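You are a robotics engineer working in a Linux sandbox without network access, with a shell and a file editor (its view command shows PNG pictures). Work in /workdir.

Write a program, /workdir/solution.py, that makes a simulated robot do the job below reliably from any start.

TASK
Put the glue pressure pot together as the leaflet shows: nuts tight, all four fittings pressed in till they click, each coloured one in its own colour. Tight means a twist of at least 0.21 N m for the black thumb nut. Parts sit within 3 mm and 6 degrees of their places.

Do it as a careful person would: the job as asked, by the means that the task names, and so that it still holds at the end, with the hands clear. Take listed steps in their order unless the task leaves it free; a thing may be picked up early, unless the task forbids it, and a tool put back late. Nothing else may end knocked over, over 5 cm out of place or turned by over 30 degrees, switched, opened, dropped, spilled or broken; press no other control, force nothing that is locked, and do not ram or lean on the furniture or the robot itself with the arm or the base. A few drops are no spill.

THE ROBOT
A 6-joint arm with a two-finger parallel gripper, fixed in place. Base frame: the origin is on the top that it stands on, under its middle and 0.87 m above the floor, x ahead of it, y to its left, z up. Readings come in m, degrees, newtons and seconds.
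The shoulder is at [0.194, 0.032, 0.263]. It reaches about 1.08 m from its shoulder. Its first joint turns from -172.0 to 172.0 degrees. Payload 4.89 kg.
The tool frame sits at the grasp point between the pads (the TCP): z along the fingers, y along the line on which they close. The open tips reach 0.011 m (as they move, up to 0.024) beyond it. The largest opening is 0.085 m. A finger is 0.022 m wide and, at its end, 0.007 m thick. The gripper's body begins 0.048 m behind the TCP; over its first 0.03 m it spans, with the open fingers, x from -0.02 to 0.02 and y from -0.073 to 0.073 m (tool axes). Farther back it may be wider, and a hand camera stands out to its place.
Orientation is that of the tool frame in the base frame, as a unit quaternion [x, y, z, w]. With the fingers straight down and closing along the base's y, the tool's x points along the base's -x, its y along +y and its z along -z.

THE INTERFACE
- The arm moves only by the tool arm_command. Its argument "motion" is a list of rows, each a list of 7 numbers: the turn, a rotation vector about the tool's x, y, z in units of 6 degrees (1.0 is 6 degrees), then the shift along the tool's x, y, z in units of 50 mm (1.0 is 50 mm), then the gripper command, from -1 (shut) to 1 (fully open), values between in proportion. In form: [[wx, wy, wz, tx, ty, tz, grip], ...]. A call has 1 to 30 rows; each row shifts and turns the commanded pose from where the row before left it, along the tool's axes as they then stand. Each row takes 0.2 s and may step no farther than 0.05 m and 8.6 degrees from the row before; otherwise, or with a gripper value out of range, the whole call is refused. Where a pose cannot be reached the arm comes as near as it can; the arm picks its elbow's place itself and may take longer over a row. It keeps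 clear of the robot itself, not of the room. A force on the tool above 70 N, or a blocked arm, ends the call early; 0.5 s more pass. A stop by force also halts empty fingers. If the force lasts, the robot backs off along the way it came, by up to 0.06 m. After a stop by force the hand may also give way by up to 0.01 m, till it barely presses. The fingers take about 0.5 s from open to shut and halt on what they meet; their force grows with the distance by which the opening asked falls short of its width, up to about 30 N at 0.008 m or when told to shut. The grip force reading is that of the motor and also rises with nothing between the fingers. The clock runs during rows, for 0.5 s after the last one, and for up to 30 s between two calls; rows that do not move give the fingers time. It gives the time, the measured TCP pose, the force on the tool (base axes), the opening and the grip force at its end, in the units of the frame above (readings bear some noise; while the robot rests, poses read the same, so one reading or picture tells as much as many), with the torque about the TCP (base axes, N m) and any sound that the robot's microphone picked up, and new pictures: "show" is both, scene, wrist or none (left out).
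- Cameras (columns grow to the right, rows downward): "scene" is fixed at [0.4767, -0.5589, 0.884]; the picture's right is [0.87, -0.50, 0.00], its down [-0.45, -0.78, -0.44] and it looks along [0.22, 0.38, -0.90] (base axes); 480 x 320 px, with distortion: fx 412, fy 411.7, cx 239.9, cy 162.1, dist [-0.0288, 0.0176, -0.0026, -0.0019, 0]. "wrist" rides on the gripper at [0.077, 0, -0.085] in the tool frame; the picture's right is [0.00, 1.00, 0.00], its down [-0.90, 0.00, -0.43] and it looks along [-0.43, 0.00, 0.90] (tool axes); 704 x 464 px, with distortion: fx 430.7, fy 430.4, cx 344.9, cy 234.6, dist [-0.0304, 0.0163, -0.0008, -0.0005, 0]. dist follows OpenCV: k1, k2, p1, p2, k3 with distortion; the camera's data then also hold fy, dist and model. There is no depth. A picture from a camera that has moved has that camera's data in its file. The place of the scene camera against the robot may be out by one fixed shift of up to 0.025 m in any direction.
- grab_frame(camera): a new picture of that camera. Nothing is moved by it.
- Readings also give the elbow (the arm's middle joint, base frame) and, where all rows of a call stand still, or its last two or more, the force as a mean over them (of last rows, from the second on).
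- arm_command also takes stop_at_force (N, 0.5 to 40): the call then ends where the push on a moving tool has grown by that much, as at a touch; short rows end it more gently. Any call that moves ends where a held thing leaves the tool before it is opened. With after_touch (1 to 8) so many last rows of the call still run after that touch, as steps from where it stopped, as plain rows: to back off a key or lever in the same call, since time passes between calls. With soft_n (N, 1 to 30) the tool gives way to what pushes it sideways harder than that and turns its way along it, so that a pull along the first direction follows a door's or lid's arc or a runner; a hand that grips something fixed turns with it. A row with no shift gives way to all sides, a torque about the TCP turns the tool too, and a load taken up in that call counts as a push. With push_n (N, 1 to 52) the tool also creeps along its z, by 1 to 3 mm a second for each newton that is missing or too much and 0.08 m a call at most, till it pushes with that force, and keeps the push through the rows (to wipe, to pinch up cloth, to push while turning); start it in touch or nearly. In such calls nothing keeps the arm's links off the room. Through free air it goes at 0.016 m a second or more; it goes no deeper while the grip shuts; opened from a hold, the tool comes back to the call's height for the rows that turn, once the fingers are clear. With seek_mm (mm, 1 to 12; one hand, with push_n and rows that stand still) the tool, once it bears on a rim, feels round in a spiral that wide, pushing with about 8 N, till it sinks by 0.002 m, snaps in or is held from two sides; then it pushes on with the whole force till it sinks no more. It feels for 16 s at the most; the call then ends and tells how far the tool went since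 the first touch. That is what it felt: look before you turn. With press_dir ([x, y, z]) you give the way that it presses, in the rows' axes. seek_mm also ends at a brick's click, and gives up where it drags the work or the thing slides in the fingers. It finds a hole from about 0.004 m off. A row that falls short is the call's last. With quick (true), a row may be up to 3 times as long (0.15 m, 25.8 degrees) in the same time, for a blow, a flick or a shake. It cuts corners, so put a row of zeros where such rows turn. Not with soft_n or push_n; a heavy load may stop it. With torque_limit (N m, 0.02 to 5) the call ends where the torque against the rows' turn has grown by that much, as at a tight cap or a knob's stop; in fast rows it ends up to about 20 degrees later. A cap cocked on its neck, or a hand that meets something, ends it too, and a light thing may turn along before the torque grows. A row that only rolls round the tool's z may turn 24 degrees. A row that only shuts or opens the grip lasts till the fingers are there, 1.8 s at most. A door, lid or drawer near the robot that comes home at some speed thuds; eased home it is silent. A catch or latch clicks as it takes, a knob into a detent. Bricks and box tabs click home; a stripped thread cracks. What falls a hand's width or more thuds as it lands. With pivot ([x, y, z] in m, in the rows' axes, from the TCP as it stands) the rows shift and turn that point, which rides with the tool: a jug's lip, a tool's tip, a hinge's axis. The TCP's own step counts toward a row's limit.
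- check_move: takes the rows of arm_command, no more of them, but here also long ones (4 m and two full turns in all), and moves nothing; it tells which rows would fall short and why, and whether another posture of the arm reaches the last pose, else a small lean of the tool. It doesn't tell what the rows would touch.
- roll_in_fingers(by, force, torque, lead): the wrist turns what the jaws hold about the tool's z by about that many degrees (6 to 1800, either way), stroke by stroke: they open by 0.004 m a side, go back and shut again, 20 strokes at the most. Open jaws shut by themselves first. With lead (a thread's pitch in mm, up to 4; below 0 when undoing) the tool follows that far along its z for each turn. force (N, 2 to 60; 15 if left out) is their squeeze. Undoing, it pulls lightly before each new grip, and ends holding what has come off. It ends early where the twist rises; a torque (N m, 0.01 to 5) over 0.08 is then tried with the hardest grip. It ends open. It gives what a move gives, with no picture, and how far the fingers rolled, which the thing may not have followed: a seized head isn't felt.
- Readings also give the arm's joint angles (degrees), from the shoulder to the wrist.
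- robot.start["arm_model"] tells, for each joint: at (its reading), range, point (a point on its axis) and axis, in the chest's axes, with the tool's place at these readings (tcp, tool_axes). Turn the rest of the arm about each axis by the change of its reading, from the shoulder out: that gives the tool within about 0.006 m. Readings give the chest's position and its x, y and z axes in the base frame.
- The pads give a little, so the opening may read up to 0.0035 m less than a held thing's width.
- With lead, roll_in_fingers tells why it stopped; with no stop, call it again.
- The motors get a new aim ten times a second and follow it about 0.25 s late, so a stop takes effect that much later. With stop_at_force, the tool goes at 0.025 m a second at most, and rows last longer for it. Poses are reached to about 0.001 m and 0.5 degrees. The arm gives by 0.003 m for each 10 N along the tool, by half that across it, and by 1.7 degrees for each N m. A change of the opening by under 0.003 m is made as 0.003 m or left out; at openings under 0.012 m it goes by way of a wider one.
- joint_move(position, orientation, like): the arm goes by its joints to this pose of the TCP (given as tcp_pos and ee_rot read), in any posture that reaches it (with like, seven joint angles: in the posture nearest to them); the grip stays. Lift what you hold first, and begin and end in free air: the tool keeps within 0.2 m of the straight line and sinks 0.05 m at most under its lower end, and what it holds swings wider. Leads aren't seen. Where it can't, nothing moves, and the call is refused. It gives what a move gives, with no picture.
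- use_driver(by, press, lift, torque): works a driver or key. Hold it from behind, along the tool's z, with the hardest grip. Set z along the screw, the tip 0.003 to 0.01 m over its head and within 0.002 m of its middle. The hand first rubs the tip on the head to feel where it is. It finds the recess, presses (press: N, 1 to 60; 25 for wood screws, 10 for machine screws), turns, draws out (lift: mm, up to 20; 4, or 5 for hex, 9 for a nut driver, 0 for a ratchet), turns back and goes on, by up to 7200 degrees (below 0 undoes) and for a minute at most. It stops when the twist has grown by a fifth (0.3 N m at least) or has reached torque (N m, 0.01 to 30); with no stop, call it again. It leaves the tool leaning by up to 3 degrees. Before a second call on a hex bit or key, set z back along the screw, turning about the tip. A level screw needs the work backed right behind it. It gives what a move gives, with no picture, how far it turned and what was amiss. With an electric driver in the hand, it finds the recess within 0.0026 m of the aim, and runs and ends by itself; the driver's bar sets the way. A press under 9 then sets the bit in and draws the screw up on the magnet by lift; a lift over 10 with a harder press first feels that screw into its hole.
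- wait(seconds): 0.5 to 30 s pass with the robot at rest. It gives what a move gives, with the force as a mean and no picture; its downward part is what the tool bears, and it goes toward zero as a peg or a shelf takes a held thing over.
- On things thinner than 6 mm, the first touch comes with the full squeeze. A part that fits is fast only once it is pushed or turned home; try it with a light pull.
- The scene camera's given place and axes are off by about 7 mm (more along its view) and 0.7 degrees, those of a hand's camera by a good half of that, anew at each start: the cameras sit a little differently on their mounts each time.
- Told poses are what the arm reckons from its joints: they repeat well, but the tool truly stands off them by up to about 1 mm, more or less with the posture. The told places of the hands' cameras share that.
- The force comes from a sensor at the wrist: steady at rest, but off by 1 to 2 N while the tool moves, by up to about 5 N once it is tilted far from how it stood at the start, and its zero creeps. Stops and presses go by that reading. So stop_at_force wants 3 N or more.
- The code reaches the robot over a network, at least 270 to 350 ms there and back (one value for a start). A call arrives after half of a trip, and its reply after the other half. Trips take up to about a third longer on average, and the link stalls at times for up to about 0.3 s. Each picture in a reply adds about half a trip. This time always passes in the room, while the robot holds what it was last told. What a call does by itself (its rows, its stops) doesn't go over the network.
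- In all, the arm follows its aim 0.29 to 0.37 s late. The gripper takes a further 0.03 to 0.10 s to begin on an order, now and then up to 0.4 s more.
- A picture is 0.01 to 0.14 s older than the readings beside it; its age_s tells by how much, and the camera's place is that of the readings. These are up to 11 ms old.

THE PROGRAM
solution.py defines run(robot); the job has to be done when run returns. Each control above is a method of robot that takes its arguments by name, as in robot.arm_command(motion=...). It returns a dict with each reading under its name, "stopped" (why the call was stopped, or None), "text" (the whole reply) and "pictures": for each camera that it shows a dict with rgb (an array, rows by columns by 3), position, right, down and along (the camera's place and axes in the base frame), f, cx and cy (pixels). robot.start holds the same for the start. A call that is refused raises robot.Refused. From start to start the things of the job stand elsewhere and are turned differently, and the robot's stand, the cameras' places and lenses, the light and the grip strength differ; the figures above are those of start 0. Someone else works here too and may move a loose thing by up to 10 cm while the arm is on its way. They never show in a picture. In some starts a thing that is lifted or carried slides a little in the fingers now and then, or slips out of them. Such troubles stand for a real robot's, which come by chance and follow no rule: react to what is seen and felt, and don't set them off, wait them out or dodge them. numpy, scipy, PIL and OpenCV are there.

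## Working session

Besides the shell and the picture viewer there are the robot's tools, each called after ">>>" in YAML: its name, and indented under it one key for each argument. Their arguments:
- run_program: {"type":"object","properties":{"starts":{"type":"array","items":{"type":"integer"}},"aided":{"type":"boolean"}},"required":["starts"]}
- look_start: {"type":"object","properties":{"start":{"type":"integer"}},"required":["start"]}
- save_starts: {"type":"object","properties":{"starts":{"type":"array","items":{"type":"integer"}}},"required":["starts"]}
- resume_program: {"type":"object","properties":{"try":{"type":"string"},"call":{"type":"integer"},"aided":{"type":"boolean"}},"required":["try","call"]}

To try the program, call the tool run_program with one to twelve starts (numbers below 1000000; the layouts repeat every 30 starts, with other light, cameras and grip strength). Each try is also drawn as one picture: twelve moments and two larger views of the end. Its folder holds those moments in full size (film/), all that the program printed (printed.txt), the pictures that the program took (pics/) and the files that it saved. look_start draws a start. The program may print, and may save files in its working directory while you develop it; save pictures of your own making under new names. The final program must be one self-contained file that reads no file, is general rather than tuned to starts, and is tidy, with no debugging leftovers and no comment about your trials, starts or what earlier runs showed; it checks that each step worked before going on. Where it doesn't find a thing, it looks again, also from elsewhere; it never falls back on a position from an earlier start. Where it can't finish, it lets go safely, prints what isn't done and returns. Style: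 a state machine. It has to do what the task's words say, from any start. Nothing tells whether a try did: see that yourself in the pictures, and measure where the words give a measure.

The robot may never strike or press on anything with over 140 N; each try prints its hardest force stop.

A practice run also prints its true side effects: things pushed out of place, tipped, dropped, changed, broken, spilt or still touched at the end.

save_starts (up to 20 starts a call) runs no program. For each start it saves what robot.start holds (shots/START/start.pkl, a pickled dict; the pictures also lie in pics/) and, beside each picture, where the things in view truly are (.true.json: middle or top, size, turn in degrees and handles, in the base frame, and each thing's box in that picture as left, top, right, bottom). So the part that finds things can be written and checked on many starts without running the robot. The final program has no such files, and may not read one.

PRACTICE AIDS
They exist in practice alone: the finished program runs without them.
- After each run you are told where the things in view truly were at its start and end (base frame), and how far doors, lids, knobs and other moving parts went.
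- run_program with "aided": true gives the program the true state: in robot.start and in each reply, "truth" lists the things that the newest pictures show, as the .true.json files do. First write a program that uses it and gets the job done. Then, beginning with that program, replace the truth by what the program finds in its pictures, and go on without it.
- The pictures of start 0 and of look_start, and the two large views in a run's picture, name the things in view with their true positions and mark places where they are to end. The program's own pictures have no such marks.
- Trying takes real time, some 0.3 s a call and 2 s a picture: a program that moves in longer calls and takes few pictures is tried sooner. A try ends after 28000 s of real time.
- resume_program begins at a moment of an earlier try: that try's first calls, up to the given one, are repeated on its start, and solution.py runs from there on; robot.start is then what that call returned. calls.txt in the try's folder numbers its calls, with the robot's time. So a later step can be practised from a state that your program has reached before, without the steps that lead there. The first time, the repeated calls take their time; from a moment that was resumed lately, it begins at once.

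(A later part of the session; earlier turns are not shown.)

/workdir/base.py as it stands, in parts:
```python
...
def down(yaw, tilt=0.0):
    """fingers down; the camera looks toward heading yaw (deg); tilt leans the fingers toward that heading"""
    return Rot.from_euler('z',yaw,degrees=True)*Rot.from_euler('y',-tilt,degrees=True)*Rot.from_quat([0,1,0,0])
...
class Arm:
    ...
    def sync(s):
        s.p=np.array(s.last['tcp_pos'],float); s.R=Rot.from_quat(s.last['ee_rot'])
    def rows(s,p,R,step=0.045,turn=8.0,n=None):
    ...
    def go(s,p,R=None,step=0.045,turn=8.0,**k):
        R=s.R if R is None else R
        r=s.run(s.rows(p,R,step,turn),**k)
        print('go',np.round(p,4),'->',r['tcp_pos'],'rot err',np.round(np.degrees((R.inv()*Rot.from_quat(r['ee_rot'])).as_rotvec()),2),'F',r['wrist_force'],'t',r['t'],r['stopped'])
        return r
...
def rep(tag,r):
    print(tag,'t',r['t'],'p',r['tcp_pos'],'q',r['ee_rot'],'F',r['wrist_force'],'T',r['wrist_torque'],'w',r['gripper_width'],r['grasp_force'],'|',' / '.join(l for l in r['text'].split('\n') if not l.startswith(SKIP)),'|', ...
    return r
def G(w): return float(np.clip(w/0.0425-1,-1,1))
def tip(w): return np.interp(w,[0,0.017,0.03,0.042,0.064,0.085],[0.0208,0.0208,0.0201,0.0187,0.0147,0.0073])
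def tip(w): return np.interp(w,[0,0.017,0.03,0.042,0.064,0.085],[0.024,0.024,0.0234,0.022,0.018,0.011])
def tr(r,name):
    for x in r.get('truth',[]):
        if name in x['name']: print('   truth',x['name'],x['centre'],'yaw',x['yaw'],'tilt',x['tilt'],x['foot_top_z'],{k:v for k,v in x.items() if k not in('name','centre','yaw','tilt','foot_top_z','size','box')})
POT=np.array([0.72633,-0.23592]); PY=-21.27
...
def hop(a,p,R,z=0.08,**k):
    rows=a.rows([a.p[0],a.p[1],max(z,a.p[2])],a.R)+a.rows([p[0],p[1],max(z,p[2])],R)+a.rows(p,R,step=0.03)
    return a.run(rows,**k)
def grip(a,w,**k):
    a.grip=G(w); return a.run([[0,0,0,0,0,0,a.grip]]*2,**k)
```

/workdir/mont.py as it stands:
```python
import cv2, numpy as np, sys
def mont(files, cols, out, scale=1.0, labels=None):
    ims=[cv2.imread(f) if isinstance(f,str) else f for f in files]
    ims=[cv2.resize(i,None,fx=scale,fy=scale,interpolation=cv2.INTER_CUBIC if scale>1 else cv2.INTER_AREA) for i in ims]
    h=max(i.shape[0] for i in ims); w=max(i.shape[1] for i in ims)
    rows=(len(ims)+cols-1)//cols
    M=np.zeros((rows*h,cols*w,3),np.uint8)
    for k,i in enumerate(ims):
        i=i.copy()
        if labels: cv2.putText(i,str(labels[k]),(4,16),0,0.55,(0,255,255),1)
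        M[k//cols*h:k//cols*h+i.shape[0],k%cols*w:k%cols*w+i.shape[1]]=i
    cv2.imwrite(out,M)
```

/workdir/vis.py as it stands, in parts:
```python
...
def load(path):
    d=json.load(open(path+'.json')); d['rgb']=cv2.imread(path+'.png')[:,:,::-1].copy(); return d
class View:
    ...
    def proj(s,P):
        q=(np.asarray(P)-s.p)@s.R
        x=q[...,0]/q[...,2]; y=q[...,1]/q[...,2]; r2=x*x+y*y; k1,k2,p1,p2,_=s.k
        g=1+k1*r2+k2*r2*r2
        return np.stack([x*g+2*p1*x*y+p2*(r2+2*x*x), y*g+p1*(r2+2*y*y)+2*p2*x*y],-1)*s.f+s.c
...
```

>>> run_program:
  starts: [0]
  aided: true

```text
start 0: the program ran to its end; ended at 47 s after 17 calls; force stops 0; side effects: pp gasket is still touched; picture: runs/007_start0/film.png
truly, at the start (base frame, m): pressure pot middle [0.73, -0.227, -0.061], turned -21.0 degrees; glue strainer middle [0.854, -0.348, -0.084], turned -45.0 degrees; lid gasket middle [0.982, -0.411, -0.118], turned -45.0 degrees; pressure pot lid middle [0.544, 0.029, -0.107], turned -45.0 degrees; thick washer middle [0.584, -0.12, -0.118], turned -45.0 degrees; thick washer middle [0.628, -0.076, -0.118], turned -45.0 degrees; thick washer middle [0.672, -0.032, -0.118], turned -45.0 degrees; black thumb nut middle [0.405, -0.033, -0.113], turned -45.0 degrees; black thumb nut middle [0.453, -0.081, -0.113], turned -45.0 degrees; black thumb nut middle [0.501, -0.129, -0.113], turned -45.0 degrees; blue air regulator middle [0.798, -0.411, -0.089], turned -45.0 degrees; black pressure gauge middle [0.858, -0.471, -0.097], turned -45.0 degrees; red safety valve middle [0.918, -0.532, -0.095], turned -45.0 degrees; brass riser pipe middle [0.914, -0.288, -0.068], turned -45.0 degrees
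truly, at the end (base frame, m): pressure pot middle [0.73, -0.227, -0.061], turned -21.0 degrees; glue strainer middle [0.727, -0.235, -0.078], turned -47.0 degrees; lid gasket middle [0.726, -0.236, -0.011], turned -46.0 degrees; pressure pot lid middle [0.544, 0.029, -0.107], turned -45.0 degrees; thick washer middle [0.584, -0.12, -0.118], turned -45.0 degrees; thick washer middle [0.628, -0.076, -0.118], turned -45.0 degrees; thick washer middle [0.672, -0.032, -0.118], turned -45.0 degrees; black thumb nut middle [0.405, -0.033, -0.113], turned -45.0 degrees; black thumb nut middle [0.453, -0.081, -0.113], turned -45.0 degrees; black thumb nut middle [0.501, -0.129, -0.113], turned -45.0 degrees; blue air regulator middle [0.798, -0.411, -0.089], turned -45.0 degrees; black pressure gauge middle [0.858, -0.471, -0.097], turned -45.0 degrees; red safety valve middle [0.918, -0.532, -0.095], turned -45.0 degrees; brass riser pipe middle [0.914, -0.288, -0.068], turned -45.0 degrees; lid board middle [0.536, -0.03, -0.126], turned -45.0 degrees; pressure pot leaflet middle [0.93, 0.02, 0.003], turned -50.0 degrees
w 0.0336 29.7 |  | None []
   truth glue strainer [0.726, -0.236, -0.067] yaw -46.0 tilt 0 [-0.105, -0.029] {}
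down t 28.2 p [0.7261, -0.2366, -0.029] q [0.215, 0.977, -0.001, 0.001] F [0.2, -0.1, 0.3] T [0.03, 0.02, 0.01] w 0.0336 29.5 | stopped in row 8: the force on the tool changed by as much as was asked; the commanded pose now lies on the row's line, as far along as the tool got | stopped in row 8: the force on the tool changed by as much as was asked; the commanded pose now lies on the row's line, as far along as the tool got ['stopped in row 8']
open t 29.9 p [0.7261, -0.2366, -0.029] q [0.215, 0.977, -0.001, 0.001] F [0.3, -0.3, -0.2] T [0.06, 0.03, 0.0] w 0.0464 0.0 | mean force: [0.12, -0.16, -0.12] | None ['mean force']
go [ 0.7261 -0.2366  0.091 ] -> [0.7263, -0.2367, 0.0907] rot err [-0.02 -0.11  0.  ] F [0.3, -0.7, -0.6] t 31.5 None
up t 31.5 p [0.7263, -0.2367, 0.0907] q [0.215, 0.977, -0.001, 0.002] F [0.3, -0.7, -0.6] T [0.12, 0.05, -0.01] w 0.0464 0.0 |  | None []
   truth glue strainer [0.727, -0.235, -0.078] yaw -47.0 tilt 0 [-0.116, -0.04] {}
go [ 0.9229 -0.3854 -0.0955] -> [0.9214, -0.3861, -0.0954] rot err [-0.12  0.03 -0.04] F [-0.1, 0.1, 1.8] t 37.9 None
at t 37.9 p [0.9214, -0.3861, -0.0954] q [-0.542, 0.834, -0.087, 0.056] F [-0.1, 0.1, 1.8] T [-0.01, -0.02, 0.01] w 0.0204 0.1 |  | None []
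grip t 39.7 p [0.9213, -0.386, -0.0956] q [-0.542, 0.834, -0.086, 0.056] F [-0.3, 0.4, 2.3] T [-0.04, 0.0, -0.02] w 0.0096 29.6 | mean force: [-0.15, 0.23, 1.99] | None ['mean force']
   truth lid gasket [0.979, -0.412, -0.116] yaw -46.0 tilt 1 [-0.123, -0.11] {}
go [ 0.9229 -0.3854 -0.0655] -> [0.922, -0.3865, -0.0669] rot err [-0.22 -0.03 -0.03] F [-0.3, -0.1, -0.6] t 41.0 None
lift t 41.0 p [0.922, -0.3865, -0.0669] q [-0.542, 0.834, -0.086, 0.056] F [-0.3, -0.1, -0.6] T [0.02, -0.04, 0.01] w 0.0096 29.9 |  | None []
   truth lid gasket [0.98, -0.412, -0.088] yaw -46.0 tilt 1 [-0.094, -0.081] {}
hover t 44.7 p [0.6725, -0.2118, 0.0597] q [-0.542, 0.84, 0.0, -0.001] F [0.3, -0.3, -0.2] T [0.05, 0.06, 0.01] w 0.0096 29.6 |  | None []
   truth lid gasket [0.725, -0.235, 0.027] yaw -46.0 tilt 10 [0.008, 0.045] {}
go [ 0.6722 -0.2117  0.02  ] -> [0.6723, -0.2118, 0.0194] rot err [-0.06  0.1   0.34] F [0.3, -0.2, -0.1] t 46.2 None
hover t 46.2 p [0.6723, -0.2118, 0.0194] q [-0.542, 0.84, 0.0, -0.001] F [0.3, -0.2, -0.1] T [0.05, 0.05, 0.02] w 0.0092 30.2 |  | None []
   truth lid gasket [0.726, -0.236, -0.011] yaw -46.0 tilt 7 [-0.025, 0.003] {}
```

```bash
cd /workdir; cat > last.sh <<'E'
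D=$(ls -d runs/* | tail -1); echo $D; cat $D/printed.txt | cut -c1-${1:-400}; ls $D/pics | grep png | tr '\n' ' '; tail -1 $D/calls.txt
E
cat > show.py <<'E'
import sys,glob
from mont import *
D=sorted(glob.glob('runs/*'))[-1] if sys.argv[1]=='-' else glob.glob('runs/'+sys.argv[1]+'*')[0]
cols=int(sys.argv[2]); sc=float(sys.argv[3]); ids=sys.argv[4:]
fs=sorted(glob.glob(D+'/pics/*.png'))[2:] if not ids else [D+'/pics/%03d_%s.png'%(int(i.rstrip('s')),'scene' if i.endswith('s') else 'wrist') for i in ids]
g=lambda im: (255*(im/255.)**0.7).astype('uint8')
def rd(f):
    im=g(cv2.imread(f)); return cv2.resize(im,(704,464),interpolation=cv2.INTER_CUBIC) if 'scene' in f else im
mont([rd(f) for f in fs],cols,'tmp/o.png',scale=sc,labels=[f.split('/')[-1][:-4] for f in fs])
E
sh last.sh; python3 show.py - 3 0.9
```

```text
runs/007_start0
go [ 0.55 -0.35  0.35] -> [0.5498, -0.3496, 0.3494] rot err [0.06 0.22 0.27] F [0.5, -0.2, -0.5] t 2.4 None
go [ 0.66 -0.46  0.52] -> [0.6605, -0.4598, 0.5201] rot err [ 0.21  0.06 -0.07] F [1.1, -0.7, -1.2] t 5.6 None
[-55.7, 20.0, 0.0, 100.3, 199.2, 65.0, -4.9]
go [ 0.66 -0.46  0.52] -> [0.6595, -0.4606, 0.5196] rot err [ 0.04 -0.21  0.  ] F [0.6, -0.3, -1.4] t 9.1 None
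go [ 0.66 -0.46  0.52] -> [0.6595, -0.4607, 0.5201] rot err [-0.13  0.18  0.03] F [0.8, -0.4, -1.9] t 12.6 None
go [ 0.6  -0.35  0.3 ] -> [0.599, -0.3505, 0.2998] rot err [-0.11  0.03  0.02] F [0.5, -0.2, 0.3] t 15.8 None
at t 19.6 p [0.8541, -0.3488, -0.0353] q [0.219, 0.976, 0.0, 0.0] F [0.1, -0.1, -0.2] T [0.03, 0.01, 0.0] w 0.0499 0.0 |  | None []
grip t 21.8 p [0.8541, -0.3488, -0.0351] q [0.215, 0.977, -0.001, 0.001] F [0.0, -0.2, 0.2] T [0.0, 0.0, 0.0] w 0.0336 29.2 | mean force: [0.17, -0.17, 0.32] | None ['mean force']
hover t 25.5 p [0.7264, -0.2367, -0.0178] q [0.215, 0.977, -0.001, 0.001] F [0.0, -0.3, -0.3] T [0.04, 0.0, 0.03] w 0.0336 29.7 |  | None []
   truth glue strainer [0.726, -0.236, -0.067] yaw -46.0 tilt 0 [-0.105, -0.029] {}
down t 28.2 p [0.7261, -0.2366, -0.029] q [0.215, 0.977, -0.001, 0.001] F [0.2, -0.1, 0.3] T [0.03, 0.02, 0.01] w 0.0336 29.5 | stopped in row 8: the force on the tool changed by as much as was asked; the commanded pose now lies on the row's line, as far along as the tool got | stopped in row 8: the force on the tool changed by as much as was asked; the commanded pose now lies on the row's line, a
open t 29.9 p [0.7261, -0.2366, -0.029] q [0.215, 0.977, -0.001, 0.001] F [0.3, -0.3, -0.2] T [0.06, 0.03, 0.0] w 0.0464 0.0 | mean force: [0.12, -0.16, -0.12] | None ['mean force']
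go [ 0.7261 -0.2366  0.091 ] -> [0.7263, -0.2367, 0.0907] rot err [-0.02 -0.11  0.  ] F [0.3, -0.7, -0.6] t 31.5 None
up t 31.5 p [0.7263, -0.2367, 0.0907] q [0.215, 0.977, -0.001, 0.002] F [0.3, -0.7, -0.6] T [0.12, 0.05, -0.01] w 0.0464 0.0 |  | None []
   truth glue strainer [0.727, -0.235, -0.078] yaw -47.0 tilt 0 [-0.116, -0.04] {}
go [ 0.9229 -0.3854 -0.0955] -> [0.9214, -0.3861, -0.0954] rot err [-0.12  0.03 -0.04] F [-0.1, 0.1, 1.8] t 37.9 None
at t 37.9 p [0.9214, -0.3861, -0.0954] q [-0.542, 0.834, -0.087, 0.056] F [-0.1, 0.1, 1.8] T [-0.01, -0.02, 0.01] w 0.0204 0.1 |  | None []
grip t 39.7 p [0.9213, -0.386, -0.0956] q [-0.542, 0.834, -0.086, 0.056] F [-0.3, 0.4, 2.3] T [-0.04, 0.0, -0.02] w 0.0096 29.6 | mean force: [-0.15, 0.23, 1.99] | None ['mean force']
   truth lid gasket [0.979, -0.412, -0.116] yaw -46.0 tilt 1 [-0.123, -0.11] {}
go [ 0.9229 -0.3854 -0.0655] -> [0.922, -0.3865, -0.0669] rot err [-0.22 -0.03 -0.03] F [-0.3, -0.1, -0.6] t 41.0 None
lift t 41.0 p [0.922, -0.3865, -0.0669] q [-0.542, 0.834, -0.086, 0.056] F [-0.3, -0.1, -0.6] T [0.02, -0.04, 0.01] w 0.0096 29.9 |  | None []
   truth lid gasket [0.98, -0.412, -0.088] yaw -46.0 tilt 1 [-0.094, -0.081] {}
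hover t 44.7 p [0.6725, -0.2118, 0.0597] q [-0.542, 0.84, 0.0, -0.001] F [0.3, -0.3, -0.2] T [0.05, 0.06, 0.01] w 0.0096 29.6 |  | None []
   truth lid gasket [0.725, -0.235, 0.027] yaw -46.0 tilt 10 [0.008, 0.045] {}
go [ 0.6722 -0.2117  0.02  ] -> [0.6723, -0.2118, 0.0194] rot err [-0.06  0.1   0.34] F [0.3, -0.2, -0.1] t 46.2 None
hover t 46.2 p [0.6723, -0.2118, 0.0194] q [-0.542, 0.84, 0.0, -0.001] F [0.3, -0.2, -0.1] T [0.05, 0.05, 0.02] w 0.0092 30.2 |  | None []
   truth lid gasket [0.726, -0.236, -0.011] yaw -46.0 tilt 7 [-0.025, 0.003] {}
000_scene.png 000_wrist.png 002_scene.png 003_scene.png 008_wrist.png 010_wrist.png 011_wrist.png 014_wrist.png 015_wrist.png 017_wrist.png 018_wrist.png 019_scene.png 019_wrist.png 020_scene.png 020_wrist.png 021_scene.png 021_wrist.png 17 46.2 s arm_command
```

View /workdir/tmp/o.png

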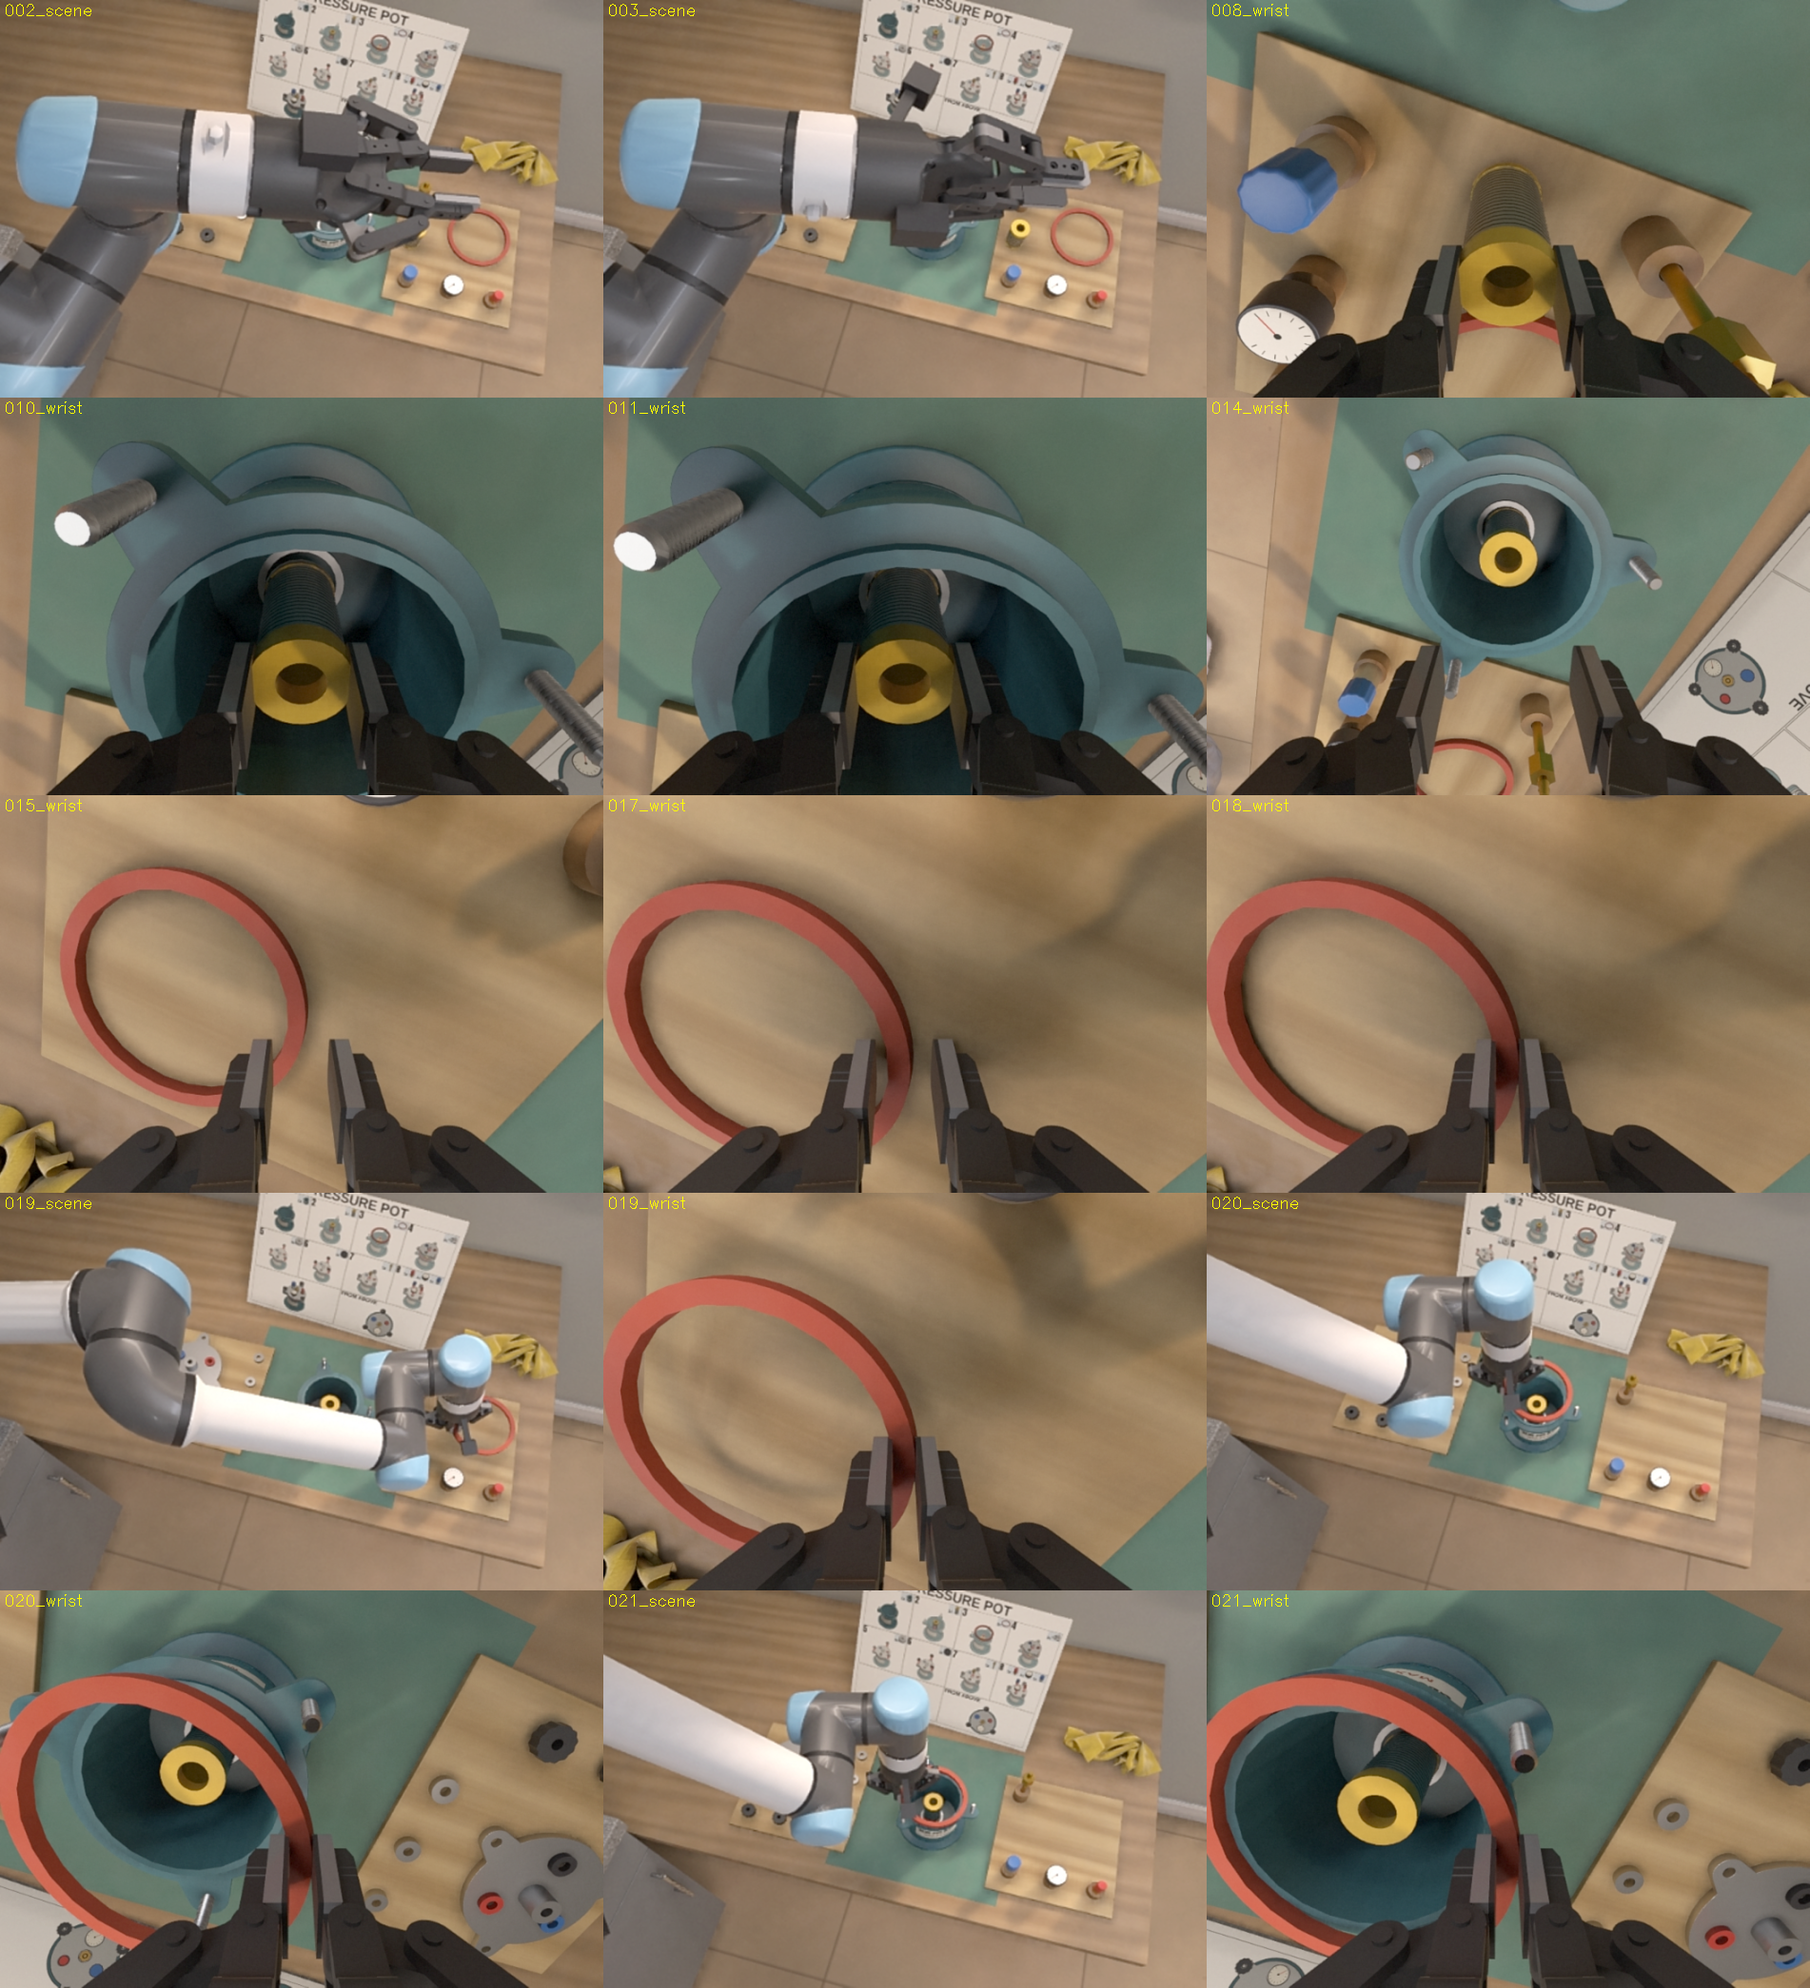

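```bash
cd /workdir; cat > hand.py <<'E'
from vis import *
from base import *
from mont import mont
ims=[]
for i,R,ax in ((2,down(-30,80),1),(3,down(-30,80)*Rot.from_euler('z',90,degrees=True),0)):
    v=View(load('runs/007_start0/pics/%03d_scene'%i)); res=0.0004
    z,y=np.meshgrid(np.arange(-0.3,0.04,res),np.arange(-0.11,0.11,res))
    P=np.zeros(z.shape+(3,)); P[...,2]=z; P[...,ax]=y
    uv=v.proj(R.apply(P.reshape(-1,3)).reshape(P.shape)+[0.66,-0.46,0.52]).astype('float32'); im=cv2.remap(v.rgb[:,:,::-1].copy(),uv[...,0],uv[...,1],cv2.INTER_CUBIC)
    print(R.inv().apply(v.p-[0.66,-0.46,0.52]))
    im=(255*(im/255.)**0.6).astype('uint8')
    for zz in range(-300,40,20): cv2.line(im,(int((zz+300)/0.4),0),(int((zz+300)/0.4),550),(0,255,255) if zz%100 else (0,0,255),1)
    for yy in range(-100,110,20): cv2.line(im,(0,int((yy+110)/0.4)),(850,int((yy+110)/0.4)),(0,255,255) if yy else (0,0,255),1)
    ims.append(im)
mont(ims,2,'tmp/o2.png')
E
python3 hand.py
cat > body.py <<'E'
def run(robot):
    a=Arm(robot); a.grip=-1
    d=np.array([math.cos(-0.42),math.sin(-0.42),0])
    R=Rot.from_rotvec(np.cross(d,[0,0,1])*math.radians(11))*down(66)
    g=np.r_[POT,-0.017-0.005]-d*(0.0593-0.0015)
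    p=g-R.apply([0,0,0.024])
    r=rep('hover',a.go(p+[0,0,0.012],R,show='wrist')); tr(r,'gasket')
    r=rep('down',a.run(a.rows(p-[0,0,0.002],R,step=0.002),stop_at_force=4,show='wrist')); a.sync(); tr(r,'gasket')
    r=rep('open',grip(a,0.016,show='wrist')); tr(r,'gasket')
    a.go(a.p+[0,0,0.03]); 
    r=rep('up',a.go(np.r_[POT,0.1],down(-20),show='wrist')); tr(r,'gasket')
    # lid
    R=down(-45+90); a.grip=G(0.036)
    p=np.array([0.5362,0.0196,-0.092-0.016+tip(0.026)])
    rep('at',hop(a,p,R))
    r=rep('grip',grip(a,0,show='wrist')); tr(r,'pot lid')
    q=np.r_[POT,p[2]+0.105]; R=down(PY+90)
    r=rep('hover',hop(a,q+[0,0,0.035],R,z=0.07,show='wrist')); tr(r,'pot lid')
    r=rep('down',a.run(a.rows(q-[0,0,0.004],R,step=0.002),stop_at_force=6,show='wrist')); a.sync(); tr(r,'pot lid')
E
cat base.py body.py > solution.py
```

```text
[-0.33949159 -0.17729991 -0.17084   ]
[-0.17729991  0.33949159 -0.17084   ]
```

>>> resume_program:
  try: "007_start0"
  call: 16
  aided: true

```text
start 0: the program ran to its end; ended at 71 s after 9 calls; force stops 0; side effects: pp lid is still touched; picture: runs/008_start0/film.png
truly, at the start (base frame, m): pressure pot middle [0.73, -0.227, -0.061], turned -21.0 degrees; glue strainer middle [0.854, -0.348, -0.084], turned -45.0 degrees; lid gasket middle [0.982, -0.411, -0.118], turned -45.0 degrees; pressure pot lid middle [0.544, 0.029, -0.107], turned -45.0 degrees; thick washer middle [0.584, -0.12, -0.118], turned -45.0 degrees; thick washer middle [0.628, -0.076, -0.118], turned -45.0 degrees; thick washer middle [0.672, -0.032, -0.118], turned -45.0 degrees; black thumb nut middle [0.405, -0.033, -0.113], turned -45.0 degrees; black thumb nut middle [0.453, -0.081, -0.113], turned -45.0 degrees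; black thumb nut middle [0.501, -0.129, -0.113], turned -45.0 degrees; blue air regulator middle [0.798, -0.411, -0.089], turned -45.0 degrees; black pressure gauge middle [0.858, -0.471, -0.097], turned -45.0 degrees; red safety valve middle [0.918, -0.532, -0.095], turned -45.0 degrees; brass riser pipe middle [0.914, -0.288, -0.068], turned -45.0 degrees
truly, at the end (base frame, m): pressure pot middle [0.73, -0.227, -0.061], turned -21.0 degrees; glue strainer middle [0.727, -0.235, -0.078], turned -47.0 degrees; lid gasket middle [0.727, -0.235, -0.021], turned -46.0 degrees; pressure pot lid middle [0.73, -0.224, -0.002], turned -21.0 degrees; thick washer middle [0.584, -0.12, -0.118], turned -45.0 degrees; thick washer middle [0.628, -0.076, -0.118], turned -45.0 degrees; thick washer middle [0.672, -0.032, -0.118], turned -45.0 degrees; black thumb nut middle [0.405, -0.033, -0.113], turned -45.0 degrees; black thumb nut middle [0.453, -0.081, -0.113], turned -45.0 degrees; black thumb nut middle [0.501, -0.129, -0.113], turned -45.0 degrees; blue air regulator middle [0.798, -0.411, -0.089], turned -45.0 degrees; black pressure gauge middle [0.858, -0.471, -0.097], turned -45.0 degrees; red safety valve middle [0.918, -0.532, -0.095], turned -45.0 degrees; brass riser pipe middle [0.914, -0.288, -0.068], turned -45.0 degrees; fittings board middle [0.918, -0.411, -0.111], turned -45.0 degrees; lid board middle [0.536, -0.03, -0.126], turned -45.0 degrees
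5 |  | None []
   truth lid gasket [0.727, -0.235, -0.008] yaw -46.0 tilt 1 [-0.014, -0.003] {}
down t 49.0 p [0.6692, -0.2102, 0.0026] q [-0.543, 0.834, -0.078, 0.053] F [-0.3, -0.2, 0.9] T [0.04, -0.04, 0.02] w 0.0096 29.9 | stopped in row 7: the force on the tool changed by as much as was asked; the commanded pose now lies on the row's line, as far along as the tool got | stopped in row 7: the force on the tool changed by as much as was asked; the commanded pose now lies on the row's line, as far along as the tool got ['stopped in row 7']
   truth lid gasket [0.727, -0.236, -0.019] yaw -46.0 tilt 1 [-0.024, -0.013] {}
open t 50.7 p [0.6692, -0.2102, 0.0026] q [-0.543, 0.834, -0.078, 0.053] F [-0.4, 0.1, 0.5] T [0.0, -0.04, 0.01] w 0.0163 0.1 | mean force: [-0.24, 0.05, 0.28] | None ['mean force']
   truth lid gasket [0.727, -0.235, -0.021] yaw -46.0 tilt 0 [-0.025, -0.017] {}
go [ 0.6692 -0.2102  0.0326] -> [0.6691, -0.2104, 0.0328] rot err [0. 0. 0.] F [0.0, 0.0, -1.2] t 52.0 None
go [ 0.7263 -0.2359  0.1   ] -> [0.7257, -0.236, 0.1001] rot err [0.25 0.07 0.15] F [0.2, -0.4, -0.3] t 55.2 None
up t 55.2 p [0.7257, -0.236, 0.1001] q [0.175, 0.985, -0.002, -0.001] F [0.2, -0.4, -0.3] T [0.06, 0.02, 0.0] w 0.0163 0.1 |  | None []
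   truth lid gasket [0.727, -0.235, -0.021] yaw -46.0 tilt 0 [-0.025, -0.017] {}
at t 59.8 p [0.5364, 0.0191, -0.085] q [-0.383, 0.924, -0.002, 0.001] F [-0.1, -0.1, 0.4] T [0.04, -0.03, 0.01] w 0.0364 0.1 |  | None []
grip t 61.4 p [0.5364, 0.0191, -0.0852] q [-0.382, 0.924, -0.002, 0.001] F [0.1, 0.0, 0.1] T [-0.1, -0.15, -0.02] w 0.026 29.7 | mean force: [-0.57, 0.34, 0.95] | None ['mean force']
   truth pressure pot lid [0.545, 0.028, -0.107] yaw -45.0 tilt 0 [-0.122, -0.092] {}
hover t 65.1 p [0.7256, -0.2363, 0.0556] q [-0.563, 0.826, -0.001, 0.0] F [-0.2, -0.3, -3.3] T [0.03, -0.04, 0.02] w 0.026 29.7 |  | None []
   truth pressure pot lid [0.73, -0.225, 0.034] yaw -21.0 tilt 0 [0.019, 0.049] {}
down t 70.3 p [0.7256, -0.2362, 0.0199] q [-0.563, 0.826, -0.001, 0.0] F [-0.1, -0.2, -2.6] T [0.02, -0.08, 0.01] w 0.026 30.1 | stopped in row 20: the force on the tool changed by as much as was asked; the commanded pose now lies on the row's line, as far along as the tool got | stopped in row 20: the force on the tool changed by as much as was asked; the commanded pose now lies on the row's line, as far along as the tool got ['stopped in row 20']
   truth pressure pot lid [0.73, -0.224, -0.002] yaw -21.0 tilt 0 [-0.017, 0.013] {}
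```

```bash
cd /workdir; sh last.sh 330; python3 show.py - 3 0.9
```

```text
runs/008_start0
go [ 0.6694 -0.2105  0.0136] -> [0.6693, -0.2103, 0.0134] rot err [ 0.04 -0.38 -0.1 ] F [0.1, 0.1, -0.6] t 46.4 None
hover t 46.4 p [0.6693, -0.2103, 0.0134] q [-0.543, 0.834, -0.079, 0.055] F [0.1, 0.1, -0.6] T [0.0, 0.0, 0.0] w 0.0096 29.5 |  | None []
   truth lid gasket [0.727, -0.235, -0.008] yaw -46.0 tilt 1 [-0.014, -0.003] {}
down t 49.0 p [0.6692, -0.2102, 0.0026] q [-0.543, 0.834, -0.078, 0.053] F [-0.3, -0.2, 0.9] T [0.04, -0.04, 0.02] w 0.0096 29.9 | stopped in row 7: the force on the tool changed by as much as was asked; the commanded pose now lies on the row's line, as far along as the tool got | stopped in row 7: the force on the tool changed 
   truth lid gasket [0.727, -0.236, -0.019] yaw -46.0 tilt 1 [-0.024, -0.013] {}
open t 50.7 p [0.6692, -0.2102, 0.0026] q [-0.543, 0.834, -0.078, 0.053] F [-0.4, 0.1, 0.5] T [0.0, -0.04, 0.01] w 0.0163 0.1 | mean force: [-0.24, 0.05, 0.28] | None ['mean force']
   truth lid gasket [0.727, -0.235, -0.021] yaw -46.0 tilt 0 [-0.025, -0.017] {}
go [ 0.6692 -0.2102  0.0326] -> [0.6691, -0.2104, 0.0328] rot err [0. 0. 0.] F [0.0, 0.0, -1.2] t 52.0 None
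go [ 0.7263 -0.2359  0.1   ] -> [0.7257, -0.236, 0.1001] rot err [0.25 0.07 0.15] F [0.2, -0.4, -0.3] t 55.2 None
up t 55.2 p [0.7257, -0.236, 0.1001] q [0.175, 0.985, -0.002, -0.001] F [0.2, -0.4, -0.3] T [0.06, 0.02, 0.0] w 0.0163 0.1 |  | None []
   truth lid gasket [0.727, -0.235, -0.021] yaw -46.0 tilt 0 [-0.025, -0.017] {}
at t 59.8 p [0.5364, 0.0191, -0.085] q [-0.383, 0.924, -0.002, 0.001] F [-0.1, -0.1, 0.4] T [0.04, -0.03, 0.01] w 0.0364 0.1 |  | None []
grip t 61.4 p [0.5364, 0.0191, -0.0852] q [-0.382, 0.924, -0.002, 0.001] F [0.1, 0.0, 0.1] T [-0.1, -0.15, -0.02] w 0.026 29.7 | mean force: [-0.57, 0.34, 0.95] | None ['mean force']
   truth pressure pot lid [0.545, 0.028, -0.107] yaw -45.0 tilt 0 [-0.122, -0.092] {}
hover t 65.1 p [0.7256, -0.2363, 0.0556] q [-0.563, 0.826, -0.001, 0.0] F [-0.2, -0.3, -3.3] T [0.03, -0.04, 0.02] w 0.026 29.7 |  | None []
   truth pressure pot lid [0.73, -0.225, 0.034] yaw -21.0 tilt 0 [0.019, 0.049] {}
down t 70.3 p [0.7256, -0.2362, 0.0199] q [-0.563, 0.826, -0.001, 0.0] F [-0.1, -0.2, -2.6] T [0.02, -0.08, 0.01] w 0.026 30.1 | stopped in row 20: the force on the tool changed by as much as was asked; the commanded pose now lies on the row's line, as far along as the tool got | stopped in row 20: the force on the tool changed 
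   truth pressure pot lid [0.73, -0.224, -0.002] yaw -21.0 tilt 0 [-0.017, 0.013] {}
023_scene.png 023_wrist.png 024_wrist.png 025_wrist.png 026_wrist.png 029_wrist.png 032_wrist.png 033_wrist.png 035_wrist.png 25 70.3 s arm_command
```

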